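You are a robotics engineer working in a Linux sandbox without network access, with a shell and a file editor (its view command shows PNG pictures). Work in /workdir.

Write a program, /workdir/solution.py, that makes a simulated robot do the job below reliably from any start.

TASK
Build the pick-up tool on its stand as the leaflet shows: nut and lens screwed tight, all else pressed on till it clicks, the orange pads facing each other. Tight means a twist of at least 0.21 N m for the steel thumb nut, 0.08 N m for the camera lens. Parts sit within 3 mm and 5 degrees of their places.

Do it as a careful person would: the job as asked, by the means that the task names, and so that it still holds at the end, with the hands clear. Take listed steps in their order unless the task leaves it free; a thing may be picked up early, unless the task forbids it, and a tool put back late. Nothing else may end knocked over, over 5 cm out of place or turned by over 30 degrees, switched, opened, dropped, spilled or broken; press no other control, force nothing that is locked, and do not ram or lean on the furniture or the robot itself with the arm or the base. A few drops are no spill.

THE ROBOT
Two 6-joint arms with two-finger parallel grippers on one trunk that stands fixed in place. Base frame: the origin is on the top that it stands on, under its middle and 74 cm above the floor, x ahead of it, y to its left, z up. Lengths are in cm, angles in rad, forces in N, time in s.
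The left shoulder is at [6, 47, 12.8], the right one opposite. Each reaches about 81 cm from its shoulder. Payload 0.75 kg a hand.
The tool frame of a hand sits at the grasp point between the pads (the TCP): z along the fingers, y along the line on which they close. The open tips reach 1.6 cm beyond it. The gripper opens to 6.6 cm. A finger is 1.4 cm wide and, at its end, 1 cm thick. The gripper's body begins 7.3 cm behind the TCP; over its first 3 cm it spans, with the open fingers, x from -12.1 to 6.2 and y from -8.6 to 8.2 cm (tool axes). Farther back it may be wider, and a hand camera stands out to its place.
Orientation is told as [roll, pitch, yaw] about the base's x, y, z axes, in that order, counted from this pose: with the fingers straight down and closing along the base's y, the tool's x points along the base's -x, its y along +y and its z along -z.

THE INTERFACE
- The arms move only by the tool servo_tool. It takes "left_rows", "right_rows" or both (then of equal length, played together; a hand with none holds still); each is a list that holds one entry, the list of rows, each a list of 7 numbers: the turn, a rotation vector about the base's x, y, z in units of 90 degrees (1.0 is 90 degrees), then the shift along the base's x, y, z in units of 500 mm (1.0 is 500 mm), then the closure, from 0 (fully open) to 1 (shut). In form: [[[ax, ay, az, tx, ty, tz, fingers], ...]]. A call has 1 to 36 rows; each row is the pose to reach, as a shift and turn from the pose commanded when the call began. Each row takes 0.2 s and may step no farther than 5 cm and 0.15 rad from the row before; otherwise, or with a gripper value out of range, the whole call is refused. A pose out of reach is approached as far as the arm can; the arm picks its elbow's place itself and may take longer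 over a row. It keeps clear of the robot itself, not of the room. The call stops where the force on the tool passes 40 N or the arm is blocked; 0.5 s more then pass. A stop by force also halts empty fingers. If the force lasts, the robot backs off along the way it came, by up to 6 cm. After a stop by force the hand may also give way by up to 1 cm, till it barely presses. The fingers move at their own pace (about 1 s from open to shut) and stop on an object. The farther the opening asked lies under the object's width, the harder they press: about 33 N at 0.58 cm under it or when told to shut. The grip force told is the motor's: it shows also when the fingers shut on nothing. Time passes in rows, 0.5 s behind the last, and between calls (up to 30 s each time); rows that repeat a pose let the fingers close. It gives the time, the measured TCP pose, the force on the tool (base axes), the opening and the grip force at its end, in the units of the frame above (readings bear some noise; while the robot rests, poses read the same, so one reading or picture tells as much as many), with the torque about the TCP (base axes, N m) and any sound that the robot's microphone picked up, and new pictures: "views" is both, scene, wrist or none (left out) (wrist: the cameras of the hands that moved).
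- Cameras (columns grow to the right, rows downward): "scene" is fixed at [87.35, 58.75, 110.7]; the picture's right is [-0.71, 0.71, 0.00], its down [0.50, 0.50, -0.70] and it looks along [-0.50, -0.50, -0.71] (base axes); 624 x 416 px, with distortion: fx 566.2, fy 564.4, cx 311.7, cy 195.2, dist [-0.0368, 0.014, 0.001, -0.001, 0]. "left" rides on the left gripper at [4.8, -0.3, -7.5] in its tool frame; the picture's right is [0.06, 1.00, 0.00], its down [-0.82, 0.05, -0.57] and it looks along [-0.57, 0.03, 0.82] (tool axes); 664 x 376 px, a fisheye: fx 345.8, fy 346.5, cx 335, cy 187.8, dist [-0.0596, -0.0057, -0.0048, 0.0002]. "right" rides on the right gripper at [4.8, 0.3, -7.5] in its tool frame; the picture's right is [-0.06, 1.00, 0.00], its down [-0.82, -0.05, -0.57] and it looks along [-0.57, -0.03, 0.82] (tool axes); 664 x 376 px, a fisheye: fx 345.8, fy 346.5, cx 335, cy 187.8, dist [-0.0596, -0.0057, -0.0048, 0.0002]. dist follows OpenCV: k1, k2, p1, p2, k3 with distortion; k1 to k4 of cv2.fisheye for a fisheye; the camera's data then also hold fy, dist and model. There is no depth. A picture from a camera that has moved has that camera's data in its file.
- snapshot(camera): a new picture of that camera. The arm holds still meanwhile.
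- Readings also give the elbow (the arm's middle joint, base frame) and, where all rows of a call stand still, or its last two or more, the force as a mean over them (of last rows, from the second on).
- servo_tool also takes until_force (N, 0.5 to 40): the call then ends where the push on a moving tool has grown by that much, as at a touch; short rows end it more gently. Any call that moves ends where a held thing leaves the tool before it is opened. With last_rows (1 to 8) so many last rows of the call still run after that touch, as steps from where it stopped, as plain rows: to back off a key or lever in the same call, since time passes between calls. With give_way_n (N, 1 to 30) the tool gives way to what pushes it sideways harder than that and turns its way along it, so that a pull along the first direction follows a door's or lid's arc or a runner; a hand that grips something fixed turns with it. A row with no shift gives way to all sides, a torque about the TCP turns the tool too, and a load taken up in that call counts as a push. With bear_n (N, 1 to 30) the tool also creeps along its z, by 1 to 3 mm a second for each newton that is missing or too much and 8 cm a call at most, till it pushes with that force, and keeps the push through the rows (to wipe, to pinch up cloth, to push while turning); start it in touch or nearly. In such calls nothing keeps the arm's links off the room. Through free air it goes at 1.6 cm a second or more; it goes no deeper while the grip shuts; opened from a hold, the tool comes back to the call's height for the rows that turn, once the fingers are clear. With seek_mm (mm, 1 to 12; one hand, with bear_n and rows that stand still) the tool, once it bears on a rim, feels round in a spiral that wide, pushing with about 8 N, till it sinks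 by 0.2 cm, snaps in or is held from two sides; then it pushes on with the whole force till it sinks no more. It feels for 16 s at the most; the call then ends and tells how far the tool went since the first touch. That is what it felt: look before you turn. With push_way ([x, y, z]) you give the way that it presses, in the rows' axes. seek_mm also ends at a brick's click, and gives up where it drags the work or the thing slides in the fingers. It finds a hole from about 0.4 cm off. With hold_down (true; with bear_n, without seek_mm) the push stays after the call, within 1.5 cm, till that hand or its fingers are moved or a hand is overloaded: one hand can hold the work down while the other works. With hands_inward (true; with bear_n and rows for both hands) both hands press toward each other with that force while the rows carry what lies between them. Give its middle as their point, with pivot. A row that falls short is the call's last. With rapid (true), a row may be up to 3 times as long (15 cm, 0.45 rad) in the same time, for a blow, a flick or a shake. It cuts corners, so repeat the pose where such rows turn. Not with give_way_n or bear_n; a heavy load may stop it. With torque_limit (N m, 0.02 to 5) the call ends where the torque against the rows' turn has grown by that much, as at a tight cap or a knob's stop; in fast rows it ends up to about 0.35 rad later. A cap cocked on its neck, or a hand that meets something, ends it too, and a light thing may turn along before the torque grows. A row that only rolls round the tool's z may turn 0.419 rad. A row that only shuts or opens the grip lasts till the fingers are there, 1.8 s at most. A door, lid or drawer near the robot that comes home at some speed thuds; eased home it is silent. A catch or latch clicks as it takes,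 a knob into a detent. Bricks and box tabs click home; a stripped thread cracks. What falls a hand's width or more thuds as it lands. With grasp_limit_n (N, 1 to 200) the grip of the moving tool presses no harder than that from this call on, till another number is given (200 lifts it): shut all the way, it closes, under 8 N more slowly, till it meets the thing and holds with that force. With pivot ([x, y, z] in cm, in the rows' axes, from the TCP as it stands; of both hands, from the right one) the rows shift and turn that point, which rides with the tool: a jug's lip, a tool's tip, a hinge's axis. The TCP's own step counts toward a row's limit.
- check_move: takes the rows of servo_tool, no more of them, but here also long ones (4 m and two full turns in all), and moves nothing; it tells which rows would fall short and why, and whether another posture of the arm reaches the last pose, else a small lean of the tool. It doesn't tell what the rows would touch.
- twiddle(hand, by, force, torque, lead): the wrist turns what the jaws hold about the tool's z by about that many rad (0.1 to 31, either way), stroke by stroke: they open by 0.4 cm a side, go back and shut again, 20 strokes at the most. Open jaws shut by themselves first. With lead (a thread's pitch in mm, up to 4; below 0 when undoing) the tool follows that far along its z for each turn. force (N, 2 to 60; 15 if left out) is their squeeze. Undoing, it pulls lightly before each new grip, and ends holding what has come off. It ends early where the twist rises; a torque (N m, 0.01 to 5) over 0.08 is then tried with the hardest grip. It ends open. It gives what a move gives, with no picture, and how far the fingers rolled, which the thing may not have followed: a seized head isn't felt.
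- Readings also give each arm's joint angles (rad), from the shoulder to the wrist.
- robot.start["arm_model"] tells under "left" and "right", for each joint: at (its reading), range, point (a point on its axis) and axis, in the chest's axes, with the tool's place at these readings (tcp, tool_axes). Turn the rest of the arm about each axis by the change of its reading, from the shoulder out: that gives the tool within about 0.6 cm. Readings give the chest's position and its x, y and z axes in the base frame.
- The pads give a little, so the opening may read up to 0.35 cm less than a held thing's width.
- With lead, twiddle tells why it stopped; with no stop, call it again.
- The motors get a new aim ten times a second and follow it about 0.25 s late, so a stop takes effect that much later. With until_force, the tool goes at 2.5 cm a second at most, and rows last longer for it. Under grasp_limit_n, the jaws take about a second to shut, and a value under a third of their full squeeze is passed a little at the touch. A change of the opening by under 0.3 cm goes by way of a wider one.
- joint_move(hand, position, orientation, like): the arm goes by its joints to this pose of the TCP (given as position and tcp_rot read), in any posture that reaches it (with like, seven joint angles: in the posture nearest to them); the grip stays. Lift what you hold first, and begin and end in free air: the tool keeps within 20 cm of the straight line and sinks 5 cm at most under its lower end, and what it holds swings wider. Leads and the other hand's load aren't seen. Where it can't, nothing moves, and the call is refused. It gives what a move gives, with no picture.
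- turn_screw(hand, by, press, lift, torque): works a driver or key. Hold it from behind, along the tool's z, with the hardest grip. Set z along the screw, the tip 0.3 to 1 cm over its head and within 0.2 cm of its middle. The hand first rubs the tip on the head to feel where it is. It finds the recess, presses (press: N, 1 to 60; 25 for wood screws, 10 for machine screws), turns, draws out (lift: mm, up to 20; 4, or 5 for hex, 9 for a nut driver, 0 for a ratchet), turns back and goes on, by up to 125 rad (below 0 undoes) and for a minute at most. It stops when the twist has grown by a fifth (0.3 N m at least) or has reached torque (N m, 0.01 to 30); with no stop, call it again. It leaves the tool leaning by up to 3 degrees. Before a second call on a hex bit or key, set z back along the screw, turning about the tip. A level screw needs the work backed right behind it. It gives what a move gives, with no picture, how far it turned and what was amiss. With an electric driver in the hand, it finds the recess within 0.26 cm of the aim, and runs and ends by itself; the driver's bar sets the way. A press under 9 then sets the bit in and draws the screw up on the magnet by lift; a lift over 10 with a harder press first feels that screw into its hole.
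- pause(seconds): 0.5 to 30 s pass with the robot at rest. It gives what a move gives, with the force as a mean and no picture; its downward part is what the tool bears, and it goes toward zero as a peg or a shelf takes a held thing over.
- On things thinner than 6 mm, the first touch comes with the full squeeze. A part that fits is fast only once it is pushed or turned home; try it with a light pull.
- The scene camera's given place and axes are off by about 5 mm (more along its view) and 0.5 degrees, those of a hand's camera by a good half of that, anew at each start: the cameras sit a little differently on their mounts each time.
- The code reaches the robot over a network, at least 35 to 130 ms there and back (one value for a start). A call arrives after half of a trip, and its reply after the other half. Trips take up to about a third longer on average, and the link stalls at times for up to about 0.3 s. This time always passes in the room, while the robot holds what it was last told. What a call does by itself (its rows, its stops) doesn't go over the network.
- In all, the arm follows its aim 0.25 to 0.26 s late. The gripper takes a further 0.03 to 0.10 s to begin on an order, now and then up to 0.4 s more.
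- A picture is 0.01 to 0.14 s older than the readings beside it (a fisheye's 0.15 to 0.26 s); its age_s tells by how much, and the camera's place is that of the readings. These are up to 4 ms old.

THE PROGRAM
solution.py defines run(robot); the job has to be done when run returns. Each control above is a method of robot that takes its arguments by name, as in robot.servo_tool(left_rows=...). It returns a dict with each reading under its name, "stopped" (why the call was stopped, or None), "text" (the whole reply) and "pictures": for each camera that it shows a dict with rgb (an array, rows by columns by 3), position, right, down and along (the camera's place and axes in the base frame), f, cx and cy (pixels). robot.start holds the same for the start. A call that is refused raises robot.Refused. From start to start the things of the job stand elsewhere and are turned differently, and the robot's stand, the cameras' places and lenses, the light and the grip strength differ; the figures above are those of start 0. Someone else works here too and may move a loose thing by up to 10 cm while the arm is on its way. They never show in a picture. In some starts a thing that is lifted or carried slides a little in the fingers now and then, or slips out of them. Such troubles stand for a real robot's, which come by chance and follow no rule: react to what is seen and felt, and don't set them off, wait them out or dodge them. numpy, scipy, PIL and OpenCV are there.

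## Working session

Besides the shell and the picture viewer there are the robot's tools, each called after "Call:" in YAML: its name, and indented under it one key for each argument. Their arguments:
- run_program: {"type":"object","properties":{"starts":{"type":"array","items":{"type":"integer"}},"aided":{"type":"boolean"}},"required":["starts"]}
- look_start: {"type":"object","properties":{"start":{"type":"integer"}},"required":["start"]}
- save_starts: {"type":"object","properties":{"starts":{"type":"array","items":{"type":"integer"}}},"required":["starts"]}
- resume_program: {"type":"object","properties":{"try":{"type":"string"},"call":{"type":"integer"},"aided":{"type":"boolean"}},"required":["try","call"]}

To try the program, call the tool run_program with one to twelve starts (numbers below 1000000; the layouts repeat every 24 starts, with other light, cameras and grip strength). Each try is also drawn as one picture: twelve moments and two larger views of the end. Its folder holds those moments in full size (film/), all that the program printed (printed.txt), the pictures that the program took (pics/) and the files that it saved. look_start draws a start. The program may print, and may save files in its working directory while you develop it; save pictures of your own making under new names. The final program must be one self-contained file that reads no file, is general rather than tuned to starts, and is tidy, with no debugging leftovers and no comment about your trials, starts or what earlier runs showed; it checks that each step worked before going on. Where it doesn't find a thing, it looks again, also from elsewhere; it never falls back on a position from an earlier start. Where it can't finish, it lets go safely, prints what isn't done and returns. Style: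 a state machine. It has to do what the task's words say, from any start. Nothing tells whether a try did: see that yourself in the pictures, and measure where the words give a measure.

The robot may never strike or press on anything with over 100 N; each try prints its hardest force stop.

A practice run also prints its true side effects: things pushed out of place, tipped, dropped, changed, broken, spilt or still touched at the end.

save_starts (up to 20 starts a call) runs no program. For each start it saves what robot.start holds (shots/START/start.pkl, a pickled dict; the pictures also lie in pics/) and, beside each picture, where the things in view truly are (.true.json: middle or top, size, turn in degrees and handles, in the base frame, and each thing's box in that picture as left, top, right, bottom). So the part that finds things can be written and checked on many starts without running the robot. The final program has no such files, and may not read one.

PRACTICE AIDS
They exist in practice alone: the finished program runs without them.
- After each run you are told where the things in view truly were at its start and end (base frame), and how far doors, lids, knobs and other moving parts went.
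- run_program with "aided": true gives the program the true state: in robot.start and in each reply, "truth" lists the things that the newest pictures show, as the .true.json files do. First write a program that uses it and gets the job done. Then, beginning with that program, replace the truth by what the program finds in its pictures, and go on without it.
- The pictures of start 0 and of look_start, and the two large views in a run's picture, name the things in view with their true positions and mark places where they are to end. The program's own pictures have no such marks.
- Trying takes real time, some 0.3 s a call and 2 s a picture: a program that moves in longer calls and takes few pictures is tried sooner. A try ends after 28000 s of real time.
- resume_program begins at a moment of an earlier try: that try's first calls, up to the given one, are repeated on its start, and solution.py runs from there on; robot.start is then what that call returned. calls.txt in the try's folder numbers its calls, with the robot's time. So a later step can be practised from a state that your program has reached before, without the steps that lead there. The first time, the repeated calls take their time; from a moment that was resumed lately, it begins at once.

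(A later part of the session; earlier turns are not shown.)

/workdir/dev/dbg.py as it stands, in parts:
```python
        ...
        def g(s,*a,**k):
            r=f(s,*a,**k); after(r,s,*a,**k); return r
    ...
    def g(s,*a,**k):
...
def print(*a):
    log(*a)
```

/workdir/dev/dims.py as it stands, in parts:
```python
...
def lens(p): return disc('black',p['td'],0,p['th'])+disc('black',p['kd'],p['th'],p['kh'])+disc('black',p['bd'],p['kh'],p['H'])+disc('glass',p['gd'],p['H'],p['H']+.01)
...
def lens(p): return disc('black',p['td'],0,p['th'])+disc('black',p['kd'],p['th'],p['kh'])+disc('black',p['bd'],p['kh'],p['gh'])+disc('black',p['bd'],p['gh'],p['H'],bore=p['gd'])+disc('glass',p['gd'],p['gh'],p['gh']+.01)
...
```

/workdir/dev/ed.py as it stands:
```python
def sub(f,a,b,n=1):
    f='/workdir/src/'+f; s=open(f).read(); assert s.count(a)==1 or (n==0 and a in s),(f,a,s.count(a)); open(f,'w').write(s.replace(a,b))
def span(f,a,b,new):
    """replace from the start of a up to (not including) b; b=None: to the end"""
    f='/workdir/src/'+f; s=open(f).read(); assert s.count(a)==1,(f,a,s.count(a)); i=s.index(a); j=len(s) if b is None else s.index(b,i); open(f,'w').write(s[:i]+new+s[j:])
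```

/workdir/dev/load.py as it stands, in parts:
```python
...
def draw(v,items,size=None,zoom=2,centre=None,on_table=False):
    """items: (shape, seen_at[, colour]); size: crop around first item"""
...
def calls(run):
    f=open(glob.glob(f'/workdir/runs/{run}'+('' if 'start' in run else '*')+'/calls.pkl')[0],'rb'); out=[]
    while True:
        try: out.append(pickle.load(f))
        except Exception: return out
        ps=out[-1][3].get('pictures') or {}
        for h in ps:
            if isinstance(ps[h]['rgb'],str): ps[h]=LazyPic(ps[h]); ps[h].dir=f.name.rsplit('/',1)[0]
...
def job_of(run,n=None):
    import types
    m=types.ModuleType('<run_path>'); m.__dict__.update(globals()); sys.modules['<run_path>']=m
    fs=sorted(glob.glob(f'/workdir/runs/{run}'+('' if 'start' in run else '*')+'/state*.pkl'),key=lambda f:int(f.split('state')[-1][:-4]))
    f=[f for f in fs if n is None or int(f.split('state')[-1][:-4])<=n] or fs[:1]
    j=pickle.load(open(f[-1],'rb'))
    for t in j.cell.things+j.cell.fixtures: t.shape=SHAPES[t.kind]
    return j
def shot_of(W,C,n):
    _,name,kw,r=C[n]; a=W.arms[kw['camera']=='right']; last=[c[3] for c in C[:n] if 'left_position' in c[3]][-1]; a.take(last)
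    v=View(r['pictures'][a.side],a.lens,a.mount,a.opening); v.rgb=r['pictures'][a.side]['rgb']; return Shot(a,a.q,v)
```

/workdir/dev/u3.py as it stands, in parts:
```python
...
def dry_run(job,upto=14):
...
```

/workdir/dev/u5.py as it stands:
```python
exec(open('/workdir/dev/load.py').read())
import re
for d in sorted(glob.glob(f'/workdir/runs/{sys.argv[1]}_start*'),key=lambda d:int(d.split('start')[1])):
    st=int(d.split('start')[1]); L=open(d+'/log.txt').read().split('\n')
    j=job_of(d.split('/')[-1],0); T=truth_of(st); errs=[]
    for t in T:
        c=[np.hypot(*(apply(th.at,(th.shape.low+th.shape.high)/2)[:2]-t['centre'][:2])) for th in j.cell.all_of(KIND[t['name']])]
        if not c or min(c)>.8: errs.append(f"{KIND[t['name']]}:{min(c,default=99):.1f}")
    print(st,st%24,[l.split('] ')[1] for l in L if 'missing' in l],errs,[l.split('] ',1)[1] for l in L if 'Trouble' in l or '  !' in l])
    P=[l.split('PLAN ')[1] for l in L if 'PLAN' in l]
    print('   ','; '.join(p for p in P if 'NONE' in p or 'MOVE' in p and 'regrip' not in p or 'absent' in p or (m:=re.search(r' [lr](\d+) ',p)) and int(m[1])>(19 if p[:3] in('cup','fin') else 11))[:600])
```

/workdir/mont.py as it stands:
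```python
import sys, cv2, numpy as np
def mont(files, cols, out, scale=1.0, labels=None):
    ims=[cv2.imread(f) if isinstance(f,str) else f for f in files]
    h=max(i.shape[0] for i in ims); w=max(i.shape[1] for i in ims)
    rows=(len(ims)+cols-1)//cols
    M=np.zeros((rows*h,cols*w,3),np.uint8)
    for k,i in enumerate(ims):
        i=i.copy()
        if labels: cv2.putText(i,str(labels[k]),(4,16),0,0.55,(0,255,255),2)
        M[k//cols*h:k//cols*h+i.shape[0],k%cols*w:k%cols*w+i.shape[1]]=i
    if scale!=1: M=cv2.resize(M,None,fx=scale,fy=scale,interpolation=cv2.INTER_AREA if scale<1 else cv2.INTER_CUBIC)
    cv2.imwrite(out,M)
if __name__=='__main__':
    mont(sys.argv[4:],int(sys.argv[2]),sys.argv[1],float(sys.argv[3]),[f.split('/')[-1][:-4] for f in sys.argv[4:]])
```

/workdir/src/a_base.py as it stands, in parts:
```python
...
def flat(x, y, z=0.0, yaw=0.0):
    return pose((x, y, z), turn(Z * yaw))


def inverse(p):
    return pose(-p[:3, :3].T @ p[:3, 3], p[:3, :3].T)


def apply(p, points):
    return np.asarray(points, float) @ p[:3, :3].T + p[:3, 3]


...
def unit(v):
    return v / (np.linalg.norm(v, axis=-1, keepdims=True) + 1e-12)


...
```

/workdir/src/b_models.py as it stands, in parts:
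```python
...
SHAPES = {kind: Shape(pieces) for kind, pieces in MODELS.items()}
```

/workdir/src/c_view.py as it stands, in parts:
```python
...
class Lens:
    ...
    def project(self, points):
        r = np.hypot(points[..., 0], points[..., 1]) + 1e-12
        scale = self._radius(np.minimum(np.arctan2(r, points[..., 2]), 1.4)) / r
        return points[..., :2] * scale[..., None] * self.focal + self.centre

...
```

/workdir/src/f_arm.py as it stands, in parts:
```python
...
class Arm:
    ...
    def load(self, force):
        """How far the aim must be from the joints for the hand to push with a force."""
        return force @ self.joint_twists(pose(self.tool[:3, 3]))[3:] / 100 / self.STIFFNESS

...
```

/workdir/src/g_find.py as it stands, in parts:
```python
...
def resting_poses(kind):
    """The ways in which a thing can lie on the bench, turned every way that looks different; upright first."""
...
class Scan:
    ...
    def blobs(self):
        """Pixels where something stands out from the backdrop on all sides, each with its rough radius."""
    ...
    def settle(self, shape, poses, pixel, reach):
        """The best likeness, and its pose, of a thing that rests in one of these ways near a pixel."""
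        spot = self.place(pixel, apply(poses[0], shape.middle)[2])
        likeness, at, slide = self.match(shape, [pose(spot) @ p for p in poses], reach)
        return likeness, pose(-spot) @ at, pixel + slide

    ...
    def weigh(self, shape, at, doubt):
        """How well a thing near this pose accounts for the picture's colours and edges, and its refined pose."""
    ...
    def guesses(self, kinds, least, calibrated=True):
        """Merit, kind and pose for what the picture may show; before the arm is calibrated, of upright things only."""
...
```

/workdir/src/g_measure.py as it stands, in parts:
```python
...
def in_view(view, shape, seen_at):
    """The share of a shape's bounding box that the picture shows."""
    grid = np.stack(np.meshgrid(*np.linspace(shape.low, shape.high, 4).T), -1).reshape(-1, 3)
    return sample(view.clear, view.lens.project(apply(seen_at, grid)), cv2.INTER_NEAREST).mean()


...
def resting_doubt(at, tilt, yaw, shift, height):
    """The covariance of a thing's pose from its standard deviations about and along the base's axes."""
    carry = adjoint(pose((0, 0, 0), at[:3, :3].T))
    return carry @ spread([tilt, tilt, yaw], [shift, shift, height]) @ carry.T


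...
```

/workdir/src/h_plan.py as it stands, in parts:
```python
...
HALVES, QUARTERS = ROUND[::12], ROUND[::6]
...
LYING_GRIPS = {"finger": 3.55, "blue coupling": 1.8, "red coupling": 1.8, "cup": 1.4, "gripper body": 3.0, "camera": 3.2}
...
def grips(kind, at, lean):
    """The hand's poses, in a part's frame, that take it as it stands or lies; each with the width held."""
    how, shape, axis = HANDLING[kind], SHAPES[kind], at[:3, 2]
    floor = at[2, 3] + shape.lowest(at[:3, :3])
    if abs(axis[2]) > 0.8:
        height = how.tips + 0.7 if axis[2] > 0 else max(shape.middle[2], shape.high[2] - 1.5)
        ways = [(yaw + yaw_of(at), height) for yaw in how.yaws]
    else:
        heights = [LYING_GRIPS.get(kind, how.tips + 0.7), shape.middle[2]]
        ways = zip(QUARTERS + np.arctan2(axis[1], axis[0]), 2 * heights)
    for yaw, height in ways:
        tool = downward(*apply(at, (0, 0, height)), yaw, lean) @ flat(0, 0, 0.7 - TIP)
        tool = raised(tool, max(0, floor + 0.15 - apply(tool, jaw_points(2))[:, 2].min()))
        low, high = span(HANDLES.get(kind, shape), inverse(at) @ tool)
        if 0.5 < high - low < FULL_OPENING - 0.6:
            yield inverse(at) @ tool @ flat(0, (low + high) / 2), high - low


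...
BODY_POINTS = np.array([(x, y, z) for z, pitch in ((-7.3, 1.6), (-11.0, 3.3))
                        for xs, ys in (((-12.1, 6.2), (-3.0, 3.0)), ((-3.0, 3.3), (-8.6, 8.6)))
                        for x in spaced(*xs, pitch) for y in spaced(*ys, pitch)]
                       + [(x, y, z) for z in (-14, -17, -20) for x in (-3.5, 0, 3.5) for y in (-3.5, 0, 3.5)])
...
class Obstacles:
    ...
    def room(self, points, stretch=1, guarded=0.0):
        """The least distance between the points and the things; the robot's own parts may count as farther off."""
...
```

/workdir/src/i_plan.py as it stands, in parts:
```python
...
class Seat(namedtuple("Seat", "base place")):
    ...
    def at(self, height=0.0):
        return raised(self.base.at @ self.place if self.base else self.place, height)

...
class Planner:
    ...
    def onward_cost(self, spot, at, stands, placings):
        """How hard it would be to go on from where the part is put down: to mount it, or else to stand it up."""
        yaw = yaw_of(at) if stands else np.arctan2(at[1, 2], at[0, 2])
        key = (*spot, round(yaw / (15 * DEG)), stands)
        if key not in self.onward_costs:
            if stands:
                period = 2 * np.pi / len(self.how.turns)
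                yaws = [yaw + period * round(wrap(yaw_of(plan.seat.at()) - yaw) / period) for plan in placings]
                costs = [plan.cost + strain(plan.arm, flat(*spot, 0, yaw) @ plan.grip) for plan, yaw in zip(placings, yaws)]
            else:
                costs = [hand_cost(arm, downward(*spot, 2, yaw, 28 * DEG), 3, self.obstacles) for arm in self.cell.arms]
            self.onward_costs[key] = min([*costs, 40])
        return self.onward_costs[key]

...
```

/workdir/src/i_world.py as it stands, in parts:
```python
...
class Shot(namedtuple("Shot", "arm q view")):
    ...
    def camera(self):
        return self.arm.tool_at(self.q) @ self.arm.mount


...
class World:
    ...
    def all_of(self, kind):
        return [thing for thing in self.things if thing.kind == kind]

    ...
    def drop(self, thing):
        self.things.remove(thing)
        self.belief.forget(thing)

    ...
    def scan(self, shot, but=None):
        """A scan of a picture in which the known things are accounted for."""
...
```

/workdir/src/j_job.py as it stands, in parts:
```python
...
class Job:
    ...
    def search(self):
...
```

Call:
run_program:
  starts: [57,51,36,37,39,40,42,43,44,45,46,47]
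  aided: true

```text
start 57: the program ran to its end; ended at 62 s after 667 calls; force stops 0; side effects: none; picture: runs/044_start57/film.png
truly, at the start (base frame, cm): adapter plate middle [4.8, 24.6, 1.2], turned -94.0 degrees; steel thumb nut middle [30.1, 0.1, 1.0], turned -54.0 degrees; red air coupling middle [11.3, -22.2, 1.3], turned -84.0 degrees; blue air coupling middle [34.1, -5.2, 1.3], turned 2.0 degrees; black camera middle [22.1, 32.2, 2.5], turned -96.0 degrees; camera lens middle [18.0, 23.8, 1.8], turned 103.0 degrees; ring light middle [33.6, 18.6, 0.8], turned 42.0 degrees; white diffuser middle [22.0, 4.8, 0.6], turned 103.0 degrees; gripper body middle [30.4, -13.5, 2.0], turned 149.0 degrees; vacuum block middle [31.1, -27.5, 3.1], turned -63.0 degrees; gripper finger middle [7.6, -22.3, 2.2], turned -41.0 degrees; suction cup middle [23.1, -9.6, 1.0], turned -59.0 degrees; gripper finger middle [18.6, -22.4, 2.2], turned -86.0 degrees; suction cup middle [7.6, -36.2, 1.0], turned -94.0 degrees; leaflet middle [50.8, -6.5, 13.3], turned -85.0 degrees; finger rest middle [14.2, -31.0, 0.7], turned -90.0 degrees
truly, at the end (base frame, cm): adapter plate middle [4.8, 24.6, 1.2], turned -94.0 degrees; steel thumb nut middle [30.1, 0.1, 1.0], turned -54.0 degrees; red air coupling middle [11.3, -22.2, 1.3], turned -84.0 degrees; blue air coupling middle [34.1, -5.2, 1.3], turned 2.0 degrees; black camera middle [22.1, 32.2, 2.5], turned -96.0 degrees; camera lens middle [18.0, 23.8, 1.8], turned 103.0 degrees; ring light middle [33.6, 18.6, 0.8], turned 42.0 degrees; white diffuser middle [22.0, 4.8, 0.6], turned 103.0 degrees; gripper body middle [30.4, -13.5, 2.0], turned 149.0 degrees; vacuum block middle [31.1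, -27.5, 3.1], turned -63.0 degrees; gripper finger middle [7.6, -22.3, 2.2], turned -41.0 degrees; suction cup middle [23.1, -9.6, 1.0], turned -59.0 degrees; gripper finger middle [18.6, -22.4, 2.2], turned -86.0 degrees; suction cup middle [7.6, -36.2, 1.0], turned -94.0 degrees; finger rest middle [14.2, -31.0, 0.7], turned -90.0 degrees; leaflet middle [50.8, -6.5, 13.3], turned -85.0 degrees

start 51: the program ran to its end; ended at 182 s after 183 calls; force stops 0; side effects: none; picture: runs/044_start51/film.png
truly, at the start (base frame, cm): adapter plate middle [6.2, 23.6, 1.2], turned 68.0 degrees; steel thumb nut middle [20.3, -0.4, 1.0], turned -3.0 degrees; red air coupling middle [34.3, 5.3, 1.3], turned -73.0 degrees; blue air coupling middle [19.4, 9.7, 1.3], turned -164.0 degrees; black camera middle [43.3, 18.3, 2.5], turned 78.0 degrees; camera lens middle [26.9, -3.4, 1.8], turned -145.0 degrees; ring light middle [23.7, 21.7, 0.8], turned -25.0 degrees; white diffuser middle [24.0, 35.8, 0.6], turned -18.0 degrees; gripper body middle [19.7, -41.9, 2.0], turned -137.0 degrees; vacuum block middle [25.0, 4.4, 3.1], turned 162.0 degrees; suction cup middle [23.0, -17.5, 1.0], turned 101.0 degrees; gripper finger middle [32.8, -5.7, 2.2], turned -134.0 degrees; suction cup middle [9.6, -22.6, 1.0], turned 159.0 degrees; finger rest middle [14.7, -28.7, 0.7], turned -86.0 degrees; leaflet middle [50.3, -7.6, 13.3], turned -93.0 degrees
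truly, at the end (base frame, cm): adapter plate middle [6.2, 23.6, 1.2], turned 68.0 degrees; steel thumb nut middle [20.3, -0.4, 1.0], turned -3.0 degrees; red air coupling middle [34.3, 5.3, 1.3], turned -73.0 degrees; blue air coupling middle [19.4, 9.7, 1.3], turned -164.0 degrees; black camera middle [43.3, 18.3, 2.5], turned 78.0 degrees; camera lens middle [26.9, -3.4, 1.8], turned -145.0 degrees; ring light middle [23.7, 21.7, 0.8], turned -25.0 degrees; white diffuser middle [24.0, 35.8, 0.6], turned -18.0 degrees; gripper body middle [19.7, -41.9, 2.0], turned -137.0 degrees; vacuum block middle [25.0, 4.4, 3.1], turned 162.0 degrees; gripper finger middle [13.6, -36.5, 0.6], turned 17.0 degrees; suction cup middle [23.0, -17.5, 1.0], turned 101.0 degrees; gripper finger middle [32.8, -5.7, 2.2], turned -134.0 degrees; suction cup middle [9.6, -22.6, 1.0], turned 159.0 degrees; finger rest middle [14.7, -28.7, 0.7], turned -86.0 degrees; leaflet middle [50.3, -7.6, 13.3], turned -93.0 degrees
[183 141s] The tool is built.
[183 141s] END real 549

start 36: the program ran to its end; ended at 133 s after 152 calls; force stops 0; side effects: none; picture: runs/044_start36/film.png
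truly, at the start (base frame, cm): adapter plate middle [13.7, 24.5, 1.2], turned -83.0 degrees; steel thumb nut middle [20.5, -25.5, 1.0], turned -59.0 degrees; red air coupling middle [33.6, -25.5, 1.3], turned -28.0 degrees; blue air coupling middle [22.4, -36.8, 1.3], turned 152.0 degrees; black camera middle [25.2, 37.8, 2.5], turned -19.0 degrees; camera lens middle [20.0, -8.9, 1.8], turned -90.0 degrees; ring light middle [27.0, 23.9, 0.8], turned -147.0 degrees; white diffuser middle [31.0, -17.8, 0.6], turned -20.0 degrees; gripper body middle [4.7, -23.2, 2.0], turned -175.0 degrees; vacuum block middle [27.3, -43.3, 3.1], turned -27.0 degrees; gripper finger middle [28.8, -7.5, 2.2], turned -61.0 degrees; suction cup middle [25.0, -25.0, 1.0], turned 86.0 degrees; gripper finger middle [7.4, -28.1, 2.2], turned -138.0 degrees; suction cup middle [4.5, -15.1, 1.0], turned 125.0 degrees; finger rest middle [14.2, -31.0, 0.7], turned -90.0 degrees; leaflet middle [51.9, -15.3, 13.3], turned -88.0 degrees
truly, at the end (base frame, cm): adapter plate middle [13.7, 24.5, 1.2], turned -83.0 degrees; steel thumb nut middle [20.5, -25.5, 1.0], turned -59.0 degrees; red air coupling middle [33.6, -25.5, 1.3], turned -28.0 degrees; blue air coupling middle [22.4, -36.8, 1.3], turned 152.0 degrees; black camera middle [25.2, 37.8, 2.5], turned -19.0 degrees; camera lens middle [20.0, -8.9, 1.8], turned -90.0 degrees; ring light middle [27.0, 23.9, 0.8], turned -147.0 degrees; white diffuser middle [31.0, -17.8, 0.6], turned -20.0 degrees; gripper body middle [4.7, -23.2, 2.0], turned -175.0 degrees; vacuum block middle [27.3, -43.3, 3.1], turned -27.0 degrees; gripper finger middle [28.8, -7.5, 2.2], turned -61.0 degrees; suction cup middle [25.0, -25.0, 1.0], turned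 86.0 degrees; gripper finger middle [7.4, -28.1, 2.2], turned -138.0 degrees; suction cup middle [4.5, -15.1, 1.0], turned 125.0 degrees; finger rest middle [14.2, -31.0, 0.7], turned -90.0 degrees; leaflet middle [51.9, -15.3, 13.3], turned -88.0 degrees
[152 98s] The tool is built.
[152 98s] END real 418

start 37: the program ran to its end; ended at 228 s after 202 calls; force stops 0; side effects: none; picture: runs/044_start37/film.png
truly, at the start (base frame, cm): adapter plate middle [26.9, -19.2, 1.2], turned 84.0 degrees; steel thumb nut middle [-1.6, 8.3, 1.0], turned 48.0 degrees; red air coupling middle [27.6, 16.0, 1.3], turned -167.0 degrees; blue air coupling middle [27.9, 10.7, 1.3], turned -73.0 degrees; black camera middle [14.6, -19.5, 2.5], turned -111.0 degrees; camera lens middle [10.6, -33.1, 1.8], turned -30.0 degrees; ring light middle [9.3, -11.0, 0.8], turned 162.0 degrees; white diffuser middle [5.2, -22.7, 0.6], turned -77.0 degrees; gripper body middle [8.1, 5.6, 2.0], turned -136.0 degrees; vacuum block middle [9.1, 19.8, 3.1], turned -70.0 degrees; gripper finger middle [18.3, 31.6, 2.7], turned 156.0 degrees; suction cup middle [0.8, 27.5, 1.0], turned -76.0 degrees; gripper finger middle [8.6, 28.5, 2.2], turned 62.0 degrees; suction cup middle [29.4, 25.7, 1.0], turned -58.0 degrees; finger rest middle [16.7, 30.0, 0.7], turned 90.0 degrees
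truly, at the end (base frame, cm): adapter plate middle [26.9, -19.2, 1.2], turned 84.0 degrees; steel thumb nut middle [-1.6, 8.3, 1.0], turned 48.0 degrees; red air coupling middle [27.6, 16.0, 1.3], turned -167.0 degrees; blue air coupling middle [27.9, 10.7, 1.3], turned -73.0 degrees; black camera middle [14.6, -19.5, 2.5], turned -111.0 degrees; camera lens middle [10.6, -33.1, 1.8], turned -30.0 degrees; ring light middle [9.3, -11.0, 0.8], turned 162.0 degrees; white diffuser middle [5.2, -22.7, 0.6], turned -77.0 degrees; gripper body middle [8.1, 5.6, 2.0], turned -136.0 degrees; vacuum block middle [9.1, 19.8, 3.1], turned -70.0 degrees; gripper finger middle [18.3, 31.6, 2.7], turned 156.0 degrees; suction cup middle [0.8, 27.5, 1.0], turned -76.0 degrees; gripper finger middle [8.6, 28.5, 2.2], turned 62.0 degrees; suction cup middle [29.4, 25.7, 1.0], turned -58.0 degrees; finger rest middle [16.7, 30.0, 0.7], turned 90.0 degrees
[202 173s] The tool is built.
[202 173s] END real 582

start 39: the program ran to its end; ended at 147 s after 231 calls; force stops 0; side effects: none; picture: runs/044_start39/film.png
truly, at the start (base frame, cm): adapter plate middle [5.0, 25.7, 1.2], turned 121.0 degrees; steel thumb nut middle [21.4, 17.9, 1.0], turned 151.0 degrees; red air coupling middle [15.1, 10.8, 1.3], turned -105.0 degrees; blue air coupling middle [19.2, -36.5, 1.3], turned 93.0 degrees; black camera middle [23.0, -5.2, 2.5], turned 29.0 degrees; camera lens middle [32.0, 12.3, 1.8], turned 161.0 degrees; ring light middle [21.4, 25.9, 0.8], turned -133.0 degrees; white diffuser middle [24.2, 3.3, 0.6], turned 51.0 degrees; gripper body middle [26.3, -39.5, 2.0], turned 132.0 degrees; vacuum block middle [34.8, -29.9, 3.1], turned 121.0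 degrees; gripper finger middle [3.5, -13.2, 2.2], turned -76.0 degrees; suction cup middle [17.4, -19.1, 1.0], turned -113.0 degrees; gripper finger middle [0.9, -30.2, 2.2], turned 34.0 degrees; suction cup middle [5.2, -23.3, 1.0], turned -153.0 degrees; finger rest middle [14.2, -31.0, 0.7], turned -90.0 degrees
truly, at the end (base frame, cm): adapter plate middle [5.0, 25.7, 1.2], turned 121.0 degrees; steel thumb nut middle [21.4, 17.9, 1.0], turned 151.0 degrees; red air coupling middle [15.1, 10.8, 1.3], turned -105.0 degrees; blue air coupling middle [19.2, -36.5, 1.3], turned 93.0 degrees; black camera middle [23.0, -5.2, 2.5], turned 29.0 degrees; camera lens middle [32.0, 12.3, 1.8], turned 161.0 degrees; ring light middle [21.4, 25.9, 0.8], turned -133.0 degrees; white diffuser middle [24.2, 3.3, 0.6], turned 51.0 degrees; gripper body middle [26.3, -39.5, 2.0], turned 132.0 degrees; vacuum block middle [34.8, -29.9, 3.1], turned 121.0 degrees; gripper finger middle [3.5, -13.2, 2.2], turned -76.0 degrees; suction cup middle [17.4, -19.1, 1.0], turned -113.0 degrees; gripper finger middle [0.9, -30.2, 2.2], turned 34.0 degrees; suction cup middle [5.2, -23.3, 1.0], turned -153.0 degrees; finger rest middle [14.2, -31.0, 0.7], turned -90.0 degrees; leaflet middle [50.7, -6.4, 13.3], turned -94.0 degrees
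[231 90s] The tool is built.
[231 90s] END real 466

start 40: the program ran to its end; ended at 138 s after 162 calls; force stops 0; side effects: none; picture: runs/044_start40/film.png
truly, at the start (base frame, cm): adapter plate middle [5.6, 18.9, 1.2], turned -100.0 degrees; steel thumb nut middle [26.3, -18.4, 1.0], turned -1.0 degrees; red air coupling middle [31.0, -21.6, 1.3], turned 80.0 degrees; blue air coupling middle [25.9, 18.4, 1.3], turned 86.0 degrees; black camera middle [38.5, 16.4, 2.5], turned 51.0 degrees; camera lens middle [27.5, 29.3, 1.8], turned 101.0 degrees; ring light middle [35.8, 28.1, 0.8], turned 146.0 degrees; white diffuser middle [29.2, -0.1, 0.6], turned 26.0 degrees; gripper body middle [24.0, -9.5, 2.0], turned 67.0 degrees; vacuum block middle [27.9, -42.1, 3.1], turned -106.0 degrees; gripper finger middle [23.3, -25.1, 2.2], turned 65.0 degrees; suction cup middle [4.0, -32.3, 1.0], turned -176.0 degrees; gripper finger middle [0.3, -13.9, 2.2], turned -29.0 degrees; suction cup middle [9.3, -19.9, 1.0], turned -26.0 degrees; leaflet middle [51.5, -12.9, 13.3], turned -88.0 degrees; finger rest middle [14.2, -31.0, 0.7], turned -90.0 degrees
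truly, at the end (base frame, cm): adapter plate middle [5.6, 18.9, 1.2], turned -100.0 degrees; steel thumb nut middle [26.3, -18.4, 1.0], turned -1.0 degrees; red air coupling middle [31.0, -21.6, 1.3], turned 80.0 degrees; blue air coupling middle [25.9, 18.4, 1.3], turned 86.0 degrees; black camera middle [38.5, 16.4, 2.5], turned 51.0 degrees; camera lens middle [27.5, 29.3, 1.8], turned 101.0 degrees; ring light middle [35.8, 28.1, 0.8], turned 146.0 degrees; white diffuser middle [29.2, -0.1, 0.6], turned 26.0 degrees; gripper body middle [24.0, -9.5, 2.0], turned 67.0 degrees; vacuum block middle [27.9, -42.1, 3.1], turned -106.0 degrees; gripper finger middle [23.3, -25.1, 2.2], turned 65.0 degrees; suction cup middle [4.0, -32.3, 1.0], turned -176.0 degrees; gripper finger middle [0.3, -13.9, 2.2], turned -29.0 degrees; suction cup middle [9.3, -19.9, 1.0], turned -26.0 degrees; finger rest middle [14.2, -31.0, 0.7], turned -90.0 degrees; leaflet middle [51.5, -12.9, 13.3], turned -88.0 degrees
[162 98s] The tool is built.
[162 98s] END real 435

start 42: the program ran to its end; ended at 154 s after 174 calls; force stops 0; side effects: none; picture: runs/044_start42/film.png
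truly, at the start (base frame, cm): adapter plate middle [7.1, 23.9, 1.2], turned -114.0 degrees; steel thumb nut middle [21.9, -7.5, 1.0], turned -13.0 degrees; red air coupling middle [18.4, 13.7, 1.3], turned 102.0 degrees; blue air coupling middle [5.3, -16.1, 1.3], turned -13.0 degrees; black camera middle [25.5, 19.7, 2.5], turned 65.0 degrees; camera lens middle [26.7, 7.7, 1.8], turned 79.0 degrees; ring light middle [39.7, 23.2, 0.8], turned -52.0 degrees; white diffuser middle [31.3, -2.9, 0.6], turned -105.0 degrees; gripper body middle [24.1, -21.1, 2.0], turned -126.0 degrees; vacuum block middle [0.4, -11.2, 3.1], turned -145.0 degrees; gripper finger middle [19.5, 7.6, 2.2], turned 31.0 degrees; suction cup middle [2.1, -33.3, 1.0], turned -90.0 degrees; gripper finger middle [36.2, -41.8, 2.2], turned -60.0 degrees; suction cup middle [33.6, -21.2, 1.0], turned -122.0 degrees; leaflet middle [49.4, -16.7, 13.3], turned -86.0 degrees; finger rest middle [14.2, -31.0, 0.7], turned -90.0 degrees
truly, at the end (base frame, cm): adapter plate middle [7.1, 23.9, 1.2], turned -114.0 degrees; steel thumb nut middle [21.9, -7.5, 1.0], turned -13.0 degrees; red air coupling middle [18.4, 13.7, 1.3], turned 102.0 degrees; blue air coupling middle [5.3, -16.1, 1.3], turned -13.0 degrees; black camera middle [25.5, 19.7, 2.5], turned 65.0 degrees; camera lens middle [26.7, 7.7, 1.8], turned 79.0 degrees; ring light middle [39.7, 23.2, 0.8], turned -52.0 degrees; white diffuser middle [31.3, -2.9, 0.6], turned -105.0 degrees; gripper body middle [24.1, -21.1, 2.0], turned -126.0 degrees; vacuum block middle [0.4, -11.2, 3.1], turned -145.0 degrees; gripper finger middle [19.5, 7.6, 2.2], turned 31.0 degrees; suction cup middle [2.1, -33.3, 1.0], turned -90.0 degrees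; gripper finger middle [36.2, -41.8, 2.2], turned -60.0 degrees; suction cup middle [33.6, -21.2, 1.0], turned -122.0 degrees; finger rest middle [14.2, -31.0, 0.7], turned -90.0 degrees; leaflet middle [49.4, -16.7, 13.3], turned -86.0 degrees
[174 123s] The tool is built.
[174 123s] END real 483

start 43: the program ran to its end; ended at 166 s after 162 calls; force stops 0; side effects: none; picture: runs/044_start43/film.png
truly, at the start (base frame, cm): adapter plate middle [11.5, 30.8, 1.2], turned -84.0 degrees; steel thumb nut middle [-3.8, 13.8, 1.0], turned -82.0 degrees; red air coupling middle [22.0, -3.2, 1.3], turned -66.0 degrees; blue air coupling middle [20.9, -24.2, 1.3], turned -135.0 degrees; black camera middle [25.7, 37.4, 2.5], turned -12.0 degrees; camera lens middle [29.7, 0.5, 1.8], turned -56.0 degrees; ring light middle [43.2, 28.3, 0.8], turned 68.0 degrees; white diffuser middle [28.7, 21.6, 0.6], turned 167.0 degrees; gripper body middle [5.7, -15.3, 2.0], turned 117.0 degrees; vacuum block middle [24.8, 9.4, 3.1], turned 79.0 degrees; suction cup middle [5.0, -33.9, 1.0], turned -133.0 degrees; gripper finger middle [6.1, -23.4, 2.2], turned -67.0 degrees; suction cup middle [5.0, -28.0, 1.0], turned 126.0 degrees; leaflet middle [47.3, 1.4, 13.3], turned -94.0 degrees; finger rest middle [14.2, -21.0, 0.7], turned -90.0 degrees
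truly, at the end (base frame, cm): adapter plate middle [11.5, 30.8, 1.2], turned -84.0 degrees; steel thumb nut middle [-3.8, 13.8, 1.0], turned -82.0 degrees; red air coupling middle [22.0, -3.2, 1.3], turned -66.0 degrees; blue air coupling middle [20.9, -24.2, 1.3], turned -135.0 degrees; black camera middle [25.7, 37.4, 2.5], turned -12.0 degrees; camera lens middle [29.7, 0.5, 1.8], turned -56.0 degrees; ring light middle [43.2, 28.3, 0.8], turned 68.0 degrees; white diffuser middle [28.7, 21.6, 0.6], turned 167.0 degrees; gripper body middle [5.7, -15.3, 2.0], turned 117.0 degrees; vacuum block middle [24.8, 9.4, 3.1], turned 79.0 degrees; gripper finger middle [4.1, 7.9, 2.2], turned -1.0 degrees; suction cup middle [5.0, -33.9, 1.0], turned -133.0 degrees; gripper finger middle [6.1, -23.4, 2.2], turned -67.0 degrees; suction cup middle [5.0, -28.0, 1.0], turned 126.0 degrees; finger rest middle [14.2, -21.0, 0.7], turned -90.0 degrees
[162 122s] The tool is built.
[162 122s] END real 446

start 44: the program ran to its end; ended at 139 s after 152 calls; force stops 0; side effects: none; picture: runs/044_start44/film.png
truly, at the start (base frame, cm): adapter plate middle [13.7, 30.5, 1.2], turned -179.0 degrees; steel thumb nut middle [33.6, 29.6, 1.0], turned 176.0 degrees; red air coupling middle [26.4, -9.2, 1.3], turned -144.0 degrees; blue air coupling middle [7.9, 4.8, 1.3], turned 145.0 degrees; black camera middle [9.5, 13.4, 2.5], turned 112.0 degrees; camera lens middle [32.5, -8.2, 1.8], turned 21.0 degrees; ring light middle [23.2, 11.9, 0.8], turned 70.0 degrees; white diffuser middle [20.1, -14.1, 0.6], turned -6.0 degrees; gripper body middle [22.7, 0.1, 2.0], turned -109.0 degrees; vacuum block middle [39.2, -29.1, 3.1], turned -38.0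 degrees; gripper finger middle [19.8, -21.2, 2.2], turned 160.0 degrees; suction cup middle [12.9, -21.2, 1.0], turned -48.0 degrees; gripper finger middle [22.6, -28.0, 2.2], turned -99.0 degrees; suction cup middle [28.6, -19.4, 1.0], turned 87.0 degrees; leaflet middle [47.0, -0.2, 13.3], turned -89.0 degrees; finger rest middle [14.2, -31.0, 0.7], turned -90.0 degrees
truly, at the end (base frame, cm): adapter plate middle [13.7, 30.5, 1.2], turned -179.0 degrees; steel thumb nut middle [33.6, 29.6, 1.0], turned 176.0 degrees; red air coupling middle [26.4, -9.2, 1.3], turned -144.0 degrees; blue air coupling middle [7.9, 4.8, 1.3], turned 145.0 degrees; black camera middle [9.5, 13.4, 2.5], turned 112.0 degrees; camera lens middle [32.5, -8.2, 1.8], turned 21.0 degrees; ring light middle [23.2, 11.9, 0.8], turned 70.0 degrees; white diffuser middle [20.1, -14.1, 0.6], turned -6.0 degrees; gripper body middle [22.7, 0.1, 2.0], turned -109.0 degrees; vacuum block middle [39.2, -29.1, 3.1], turned -38.0 degrees; gripper finger middle [19.8, -21.2, 2.2], turned 160.0 degrees; suction cup middle [12.9, -21.2, 1.0], turned -48.0 degrees; gripper finger middle [22.6, -28.0, 2.2], turned -99.0 degrees; suction cup middle [28.6, -19.4, 1.0], turned 87.0 degrees; finger rest middle [14.2, -31.0, 0.7], turned -90.0 degrees
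[152 99s] The tool is built.
[152 99s] END real 416

start 45: the program ran to its end; ended at 130 s after 144 calls; force stops 0; side effects: none; picture: runs/044_start45/film.png
truly, at the start (base frame, cm): adapter plate middle [8.9, 22.9, 1.2], turned 89.0 degrees; steel thumb nut middle [34.3, 27.7, 1.0], turned -69.0 degrees; red air coupling middle [27.5, 3.4, 1.3], turned -86.0 degrees; blue air coupling middle [13.2, -14.5, 1.3], turned 169.0 degrees; black camera middle [20.3, 30.2, 2.5], turned -15.0 degrees; camera lens middle [24.6, 22.0, 1.8], turned -2.0 degrees; ring light middle [20.0, 43.5, 0.8], turned -60.0 degrees; white diffuser middle [36.8, 10.0, 0.6], turned 85.0 degrees; gripper body middle [30.9, -4.4, 2.0], turned 132.0 degrees; vacuum block middle [24.6, -12.6, 3.1], turned -95.0 degrees; gripper finger middle [20.6, 12.5, 2.2], turned 17.0 degrees; suction cup middle [22.2, -32.5, 1.0], turned -82.0 degrees; gripper finger middle [30.3, -12.8, 2.2], turned -46.0 degrees; suction cup middle [27.0, -18.1, 1.0], turned -64.0 degrees; leaflet middle [53.2, -7.3, 13.3], turned -89.0 degrees; finger rest middle [14.2, -26.0, 0.7], turned -90.0 degrees
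truly, at the end (base frame, cm): adapter plate middle [8.9, 22.9, 1.2], turned 89.0 degrees; steel thumb nut middle [34.3, 27.7, 1.0], turned -69.0 degrees; red air coupling middle [27.5, 3.4, 1.3], turned -86.0 degrees; blue air coupling middle [13.2, -14.5, 1.3], turned 169.0 degrees; black camera middle [20.3, 30.2, 2.5], turned -15.0 degrees; camera lens middle [24.6, 22.0, 1.8], turned -2.0 degrees; ring light middle [20.0, 43.5, 0.8], turned -60.0 degrees; white diffuser middle [36.8, 10.0, 0.6], turned 85.0 degrees; gripper body middle [30.9, -4.4, 2.0], turned 132.0 degrees; vacuum block middle [24.6, -12.6, 3.1], turned -95.0 degrees; gripper finger middle [20.6, 12.5, 2.2], turned 17.0 degrees; suction cup middle [22.2, -32.5, 1.0], turned -82.0 degrees; gripper finger middle [30.3, -12.8, 2.2], turned -46.0 degrees; suction cup middle [27.0, -18.1, 1.0], turned -64.0 degrees; finger rest middle [14.2, -26.0, 0.7], turned -90.0 degrees; leaflet middle [53.2, -7.3, 13.3], turned -89.0 degrees
[144 97s] The tool is built.
[144 97s] END real 403

start 46: the program ran to its end; ended at 133 s after 152 calls; force stops 0; side effects: none; picture: runs/044_start46/film.png
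truly, at the start (base frame, cm): adapter plate middle [12.5, 31.5, 1.2], turned 25.0 degrees; steel thumb nut middle [20.5, -3.1, 1.0], turned 12.0 degrees; red air coupling middle [-1.4, -9.0, 1.3], turned -123.0 degrees; blue air coupling middle [21.0, -27.4, 1.3], turned 97.0 degrees; black camera middle [47.7, 16.3, 2.5], turned 36.0 degrees; camera lens middle [14.2, 16.4, 1.8], turned -85.0 degrees; ring light middle [31.2, 12.4, 0.8], turned 154.0 degrees; white diffuser middle [31.4, -4.1, 0.6], turned 145.0 degrees; gripper body middle [27.0, -44.8, 2.0], turned 68.0 degrees; vacuum block middle [25.7, -30.8, 3.1], turned -64.0 degrees; gripper finger middle [26.6, -17.7, 2.2], turned 117.0 degrees; suction cup middle [32.6, -14.0, 1.0], turned 106.0 degrees; gripper finger middle [21.0, -35.8, 2.2], turned 27.0 degrees; suction cup middle [38.4, -4.3, 1.0], turned -12.0 degrees; finger rest middle [14.2, -31.0, 0.7], turned -90.0 degrees; leaflet middle [52.3, -12.4, 13.3], turned -91.0 degrees
truly, at the end (base frame, cm): adapter plate middle [12.5, 31.5, 1.2], turned 25.0 degrees; steel thumb nut middle [20.5, -3.1, 1.0], turned 12.0 degrees; red air coupling middle [-1.4, -9.0, 1.3], turned -123.0 degrees; blue air coupling middle [21.0, -27.4, 1.3], turned 97.0 degrees; black camera middle [47.7, 16.3, 2.5], turned 36.0 degrees; camera lens middle [14.2, 16.4, 1.8], turned -85.0 degrees; ring light middle [31.2, 12.4, 0.8], turned 154.0 degrees; white diffuser middle [31.4, -4.1, 0.6], turned 145.0 degrees; gripper body middle [27.0, -44.8, 2.0], turned 68.0 degrees; vacuum block middle [25.7, -30.8, 3.1], turned -64.0 degrees; gripper finger middle [26.6, -17.7, 2.2], turned 117.0 degrees; suction cup middle [32.6, -14.0, 1.0], turned 106.0 degrees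; gripper finger middle [21.0, -35.8, 2.2], turned 27.0 degrees; suction cup middle [38.4, -4.3, 1.0], turned -12.0 degrees; finger rest middle [14.2, -31.0, 0.7], turned -90.0 degrees; leaflet middle [52.3, -12.4, 13.3], turned -91.0 degrees
[152 100s] The tool is built.
[152 100s] END real 430

start 47: the program ran to its end; ended at 136 s after 168 calls; force stops 0; side effects: none; picture: runs/044_start47/film.png
truly, at the start (base frame, cm): adapter plate middle [6.6, 24.2, 1.2], turned -107.0 degrees; steel thumb nut middle [20.3, 7.2, 1.0], turned -100.0 degrees; red air coupling middle [25.1, -12.3, 1.3], turned 110.0 degrees; blue air coupling middle [43.6, 9.5, 1.3], turned -163.0 degrees; black camera middle [18.6, 36.8, 2.5], turned 5.0 degrees; camera lens middle [5.6, 9.0, 1.8], turned -128.0 degrees; ring light middle [29.1, 31.6, 0.8], turned 13.0 degrees; white diffuser middle [28.1, -0.6, 0.6], turned 170.0 degrees; gripper body middle [35.4, -24.0, 2.0], turned -118.0 degrees; vacuum block middle [25.1, -19.6, 3.1], turned 104.0 degrees; gripper finger middle [21.0, -24.6, 2.2], turned -55.0 degrees; suction cup middle [23.3, -37.8, 1.0], turned 174.0 degrees; gripper finger middle [30.1, -31.6, 2.2], turned 51.0 degrees; suction cup middle [5.5, -26.7, 1.0], turned 90.0 degrees; leaflet middle [52.0, -18.1, 13.3], turned -93.0 degrees; finger rest middle [14.2, -31.0, 0.7], turned -90.0 degrees
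truly, at the end (base frame, cm): adapter plate middle [6.6, 24.2, 1.2], turned -107.0 degrees; steel thumb nut middle [20.3, 7.2, 1.0], turned -100.0 degrees; red air coupling middle [25.1, -12.3, 1.3], turned 110.0 degrees; blue air coupling middle [43.6, 9.5, 1.3], turned -163.0 degrees; black camera middle [18.6, 36.8, 2.5], turned 5.0 degrees; camera lens middle [5.6, 9.0, 1.8], turned -128.0 degrees; ring light middle [29.1, 31.6, 0.8], turned 13.0 degrees; white diffuser middle [28.1, -0.6, 0.6], turned 170.0 degrees; gripper body middle [35.4, -24.0, 2.0], turned -118.0 degrees; vacuum block middle [25.1, -19.6, 3.1], turned 104.0 degrees; gripper finger middle [21.0, -24.6, 2.2], turned -55.0 degrees; suction cup middle [23.3, -37.8, 1.0], turned 174.0 degrees; gripper finger middle [30.1, -31.6, 2.2], turned 51.0 degrees; suction cup middle [5.5, -26.7, 1.0], turned 90.0 degrees; finger rest middle [14.2, -31.0, 0.7], turned -90.0 degrees; leaflet middle [52.0, -18.1, 13.3], turned -93.0 degrees
[168 100s] The tool is built.
[168 100s] END real 417
```

```bash
cd /workdir; mv runs/044_start57 runs/x044_57; python3 dev/u5.py 044; python3 - <<'EOF'
import pickle,collections,numpy as np
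o=pickle.load(open('/workdir/runs/x044_57/reach.pkl','rb'))
print(len(o)); ok=[k for k,q,t in o if 'every row is in reach' in t]; print(ok)
import re
c=collections.Counter(re.sub(r'[\d.-]+','#',t)[:330] for k,q,t in o); 
for t,n in c.most_common(6): print(n,t.replace('\n',' | '))
for k,q,t in o:
    if k[:3]==(10.9,0.9,0) : print(k,q.round(2),t[:260].replace('\n',' | '))
EOF
```

```text
36 12 ["SURVEY missing ['stand']", 'missing ['] [] []
    lens(19,-9) r22 12/24>-0/24 MOVE(26,0) t0 drop0.0 29s
37 13 ["SURVEY missing ['nut', 'gripper body', 'lens', 'finger']", 'missing ['] [] []
    plat(7,5) r48 43/12>150/-72 MOVE(14,-26) t83 drop1.2 15s; nut(-1,8) l22 100/24>60/24 MOVE(22,21) t0 drop-0.0 15s; grip(14,-26) r24 -30/32>150/-52 MOVE(19,-9) t1 drop-0.0 8s
39 15 ["SURVEY missing ['stand']", 'missing ['] ['plate:1.1', 'nut:1.1', 'red coupling:0.9', 'lens:1.1', 'ring light:1.1', 'diffuser:0.8'] []
    plat(2,-13) l42 14/24>-120/-56 MOVE(26,17) t80 drop0.1 52s; fing(26,17) l29 60/12>-120/-68 MOVE(25,-3) t0 drop-0.0 48s
40 16 ["SURVEY missing ['stand']", 'missing ['] [] []
    
42 18 ["SURVEY missing ['finger', 'stand']", 'missing ['] [] []
    vacu(0,-11) r13 -55/12>-180/12
43 19 ["SURVEY missing ['plate', 'nut', 'stand']", "missing ['nut'"] ['nut:99.0'] []
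    plat(3,7) r55 89/12>0/12 MOVE(24,-7) t0 drop-0.0 30s; nut(24,-60) absent
44 20 ["SURVEY missing ['stand']", 'missing ['] [] []
    blue(7,4) l13 -107/-24>-165/-24 7s; diff(20,-14) r25 -3/32>-60/32 MOVE(23,-18) t0 drop0.0 20s
45 21 ["SURVEY missing ['plate']", 'missing ['] [] []
    
46 22 ["SURVEY missing ['stand']", 'missing ['] [] []
    plat(-1,-9) r52 135/-24>150/-24 MOVE(23,4) t0 drop0.0 41s
47 23 ["SURVEY missing ['stand']", 'missing ['] ['cup:0.9'] []
    
51 3 ["SURVEY missing ['gripper body', 'finger', 'stand']", 'missing ['] [] []
    fing(15,-35) NONE 9s
666
[(10.9, 0.9, 0, 30, 0), (11.4, 0.9, 0, 30, 0), (11.4, 1.6, 0, 30, 0), (11.9, 0.9, -30, 30, 0), (11.9, 0.9, 0, 15, 0), (11.9, 0.9, 0, 30, 0), (11.9, 0.9, 150, -45, 0), (11.9, 1.6, -30, 30, 0), (11.9, 1.6, 0, 15, 0), (11.9, 1.6, 0, 30, 0), (11.9, 1.6, 150, -60, 0), (11.9, 1.6, 150, -45, 0)]
611 right hand would fall short: row # (row #: the arm would meet the robot's body; short by # cm and # rad; no clear posture reaches the last pose from here)
25 right hand would fall short: row # (row #: the arm would meet the robot's body; short by # cm and # rad; no clear posture reaches the last pose from here; it does with the tool turned by [#, #, #] rad about the base axes)
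14 right hand would fall short: row # (row #: joint # at its end (# is at the shoulder); short by # cm and # rad; no clear posture reaches the last pose from here; it does with the tool turned by [#, #, #] rad about the base axes)
12 every row is in reach
4 right hand would fall short: row # (row #: the arm would meet the robot's body; short by # cm and # rad; another posture of the arm reaches the last pose)
(10.9, 0.9, 0, 0, 0) [ 1.41 -0.62  2.86  0.    0.9   0.  ] right hand would fall short: row 1 (row 1: the arm would meet the robot's body; short by 2.7 cm and 0.035 rad; no clear posture reaches the last pose from here)
(10.9, 0.9, 0, 15, 0) [ 1.41 -0.34  2.72 -0.    1.02 -0.  ] right hand would fall short: row 1 (row 1: the arm would meet the robot's body; short by 1.4 cm and 0.0 rad; no clear posture reaches the last pose from here; it does with the tool turned by [-0.419, -0.297, 0.105] rad about the base axes)
(10.9, 0.9, 0, 30, 0) [ 1.41 -0.08  2.58 -0.    1.17  0.  ] every row is in reach
```

```bash
cd /workdir && python3 - <<'EOF'
exec(open('/workdir/dev/ed.py').read())
sub('h_plan.py','''        heights = [LYING_GRIPS.get(kind, how.tips + 0.7), shape.middle[2]]
        ways = zip(QUARTERS + np.arctan2(axis[1], axis[0]), 2 * heights)
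''','''        heights = [LYING_GRIPS.get(kind, how.tips + 0.7), 0.9 * shape.middle[2]]
        ways = product(QUARTERS + np.arctan2(axis[1], axis[0]), heights)
''')
sub('i_plan.py','''min([*costs, 40])''','''min(min(costs, default=0), 40)''')
EOF
cat > dev/u7.py <<'EOF'
exec(open('/workdir/dev/u3.py').read().split("if __name__")[0])
import types
def real_job(run):
    j=job_of(run,0); j.cell.allowed=fake_guard2; return j
def fake_guard2(arm,tool,slack=0):
    body=apply(tool,BODY_POINTS[BODY_POINTS[:,2]>-12]); cam=apply(tool,[(6.2,0,-7.3),(6.2,0,-11)])
    r=np.hypot(*(np.vstack([body,cam])[:,:2]-arm.shoulder[:2]).T).min()
    return r>9.7+slack and np.hypot(*body[:,:2].T).min()>2.5+slack
if __name__=='__main__':
  for run in sys.argv[1:]:
    t0=time.time(); j=real_job(run); P=dry_run(j); import re
    print(run,f'{time.time()-t0:.0f}s','; '.join(p for p in P if 'NONE' in p or 'MOVE' in p or 'absent' in p or (m:=re.search(r' [lr](\d+) ',p)) and int(m[1])>(19 if p[:3] in('cup','fin') else 11)),flush=True)
EOF
(python3 dev/u7.py 043_start33 044_start51 > v/p0.txt 2>&1 & python3 dev/u7.py 044_start37 044_start39 > v/p1.txt 2>&1; wait); cat v/p0.txt v/p1.txt; grep -v " see " runs/044_start43/log.txt | head -8; python3 dev/u6.py 044_start43 >/dev/null
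```

```text
043_start33 27s cup(7,-36) NONE
044_start51 45s fing(32,-5) r43 46/-0>90/0 8s; fing(15,-35) r37 17/32>-90/32 MOVE(30,0) t84 drop0.0; fing(30,0) l27 90/24>-150/-60 MOVE(24,4) t0 drop0.0
044_start37 42s plat(7,5) l11 43/12>60/12 MOVE(21,21) t1 drop-0.0; nut(-1,8) l24 100/24>60/24 MOVE(22,-10) t0 drop-0.0; lens(10,-33) r20 88/24>-60/28 MOVE(20,-9) t2 drop0.0
044_start39 32s plat(2,-13) r10 104/-12>150/-12 MOVE(23,-11) t0 drop-0.0; fing(0,-30) r21 -146/-36>91/-36
[28 69s] SURVEY missing ['plate', 'nut', 'stand']
[28 69s]  guesses ['plate', 'nut', 'stand'] plat1.37(11,31,0.0,t0) plat1.29(11,31,-0.2,t0) stan1.22(13,4,0.0,t4) plat1.20(11,31,0.1,t0) stan1.19(13,4,0.2,t1) plat1.19(11,31,-0.3,t1)
[38 99s]  inspected plat1.36(11,31,0.0,t0) plat1.36(11,31,0.0,t0) plat1.36(11,31,0.0,t0) plat1.20(11,31,0.0,t0) plat1.20(11,31,0.0,t0) plat1.20(11,31,-0.0,t0)
[46 111s]  inspected stan1.24(13,4,0.1,t0) stan1.24(13,4,0.1,t1) stan1.23(13,4,0.1,t2) stan1.14(13,4,0.1,t0) stan1.12(13,4,0.1,t3) stan1.12(13,4,0.1,t4)
[46 111s] missing ['nut'] stand [12.7   3.87]
[160 122s] PLAN plat(3,7) r55 89/12>0/12 MOVE(24,-7) t0 drop-0.0 30s
[160 122s] PLAN plat(11,30) l7 66/0>60/-0 22s
[160 122s] PLAN nut(24,-60) absent
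```

View /workdir/v/m.png

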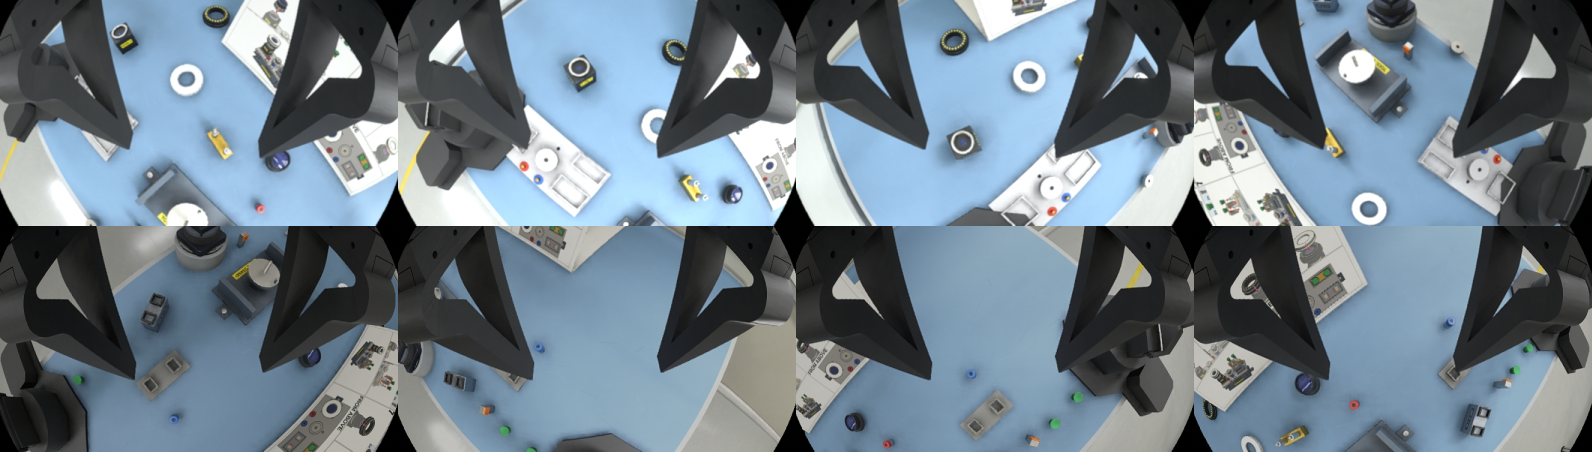

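```bash
cd /workdir && cat > dev/u8.py <<'EOF'
exec(open('/workdir/dev/load.py').read())
cv2.setNumThreads(1)
run,kind,x,y=sys.argv[1],sys.argv[2],float(sys.argv[3]),float(sys.argv[4])
j=job_of(run,0); W=j.cell; C=calls(run); ims=[]
for t in W.all_of(kind):
    if np.hypot(t.at[0,3]-x,t.at[1,3]-y)<3: W.drop(t)
sh=SHAPES[kind]; at=flat(x,y)
print('inland',W.surroundings.room(at[None,:3,3]))
for c in C:
    if c[1]=='snapshot':
        s=shot_of(W,C,c[0]); sa=inverse(s.camera())@at
        if in_view(s.view,sh,sa)>.7:
            sc=W.scan(s); px=s.view.lens.project(apply(sa,sh.middle)); t0=time.time()
            bl=[(int(np.linalg.norm(p-px)),r) for p,r in sc.blobs() if np.linalg.norm(p-px)<25]
            print(c[0],'ray',round(unit(at[:3,3]-s.camera()[:3,3])[2],2),'blobs',bl,'settle',round(float(sc.settle(sh,resting_poses(kind)[0],px,5)[0]),2),'weigh',round(float(sc.weigh(sh,at,resting_doubt(at,1.5,8,.5,.2))[0]),2),[(round(float(g[0]),2),g[2][:2,3].round()) for g in sc.guesses([kind],.8)],round(time.time()-t0,1))
            ims.append(draw(s.view,[(sh,sa)],size=260))
cv2.imwrite('v/m.png',np.hstack(ims[:6]))
EOF
python3 dev/u8.py 044_start43 nut -3.8 13.8
```

```text
inland -0.625
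11 ray -0.73 blobs [] settle 0.57 weigh 0.81 [] 0.4
14 ray -0.83 blobs [(3, 13.2)] settle 0.57 weigh 0.85 [(0.85, array([-4., 14.]))] 0.6
38 ray -0.71 blobs [] settle 0.28 weigh 0.3 [] 0.3
```

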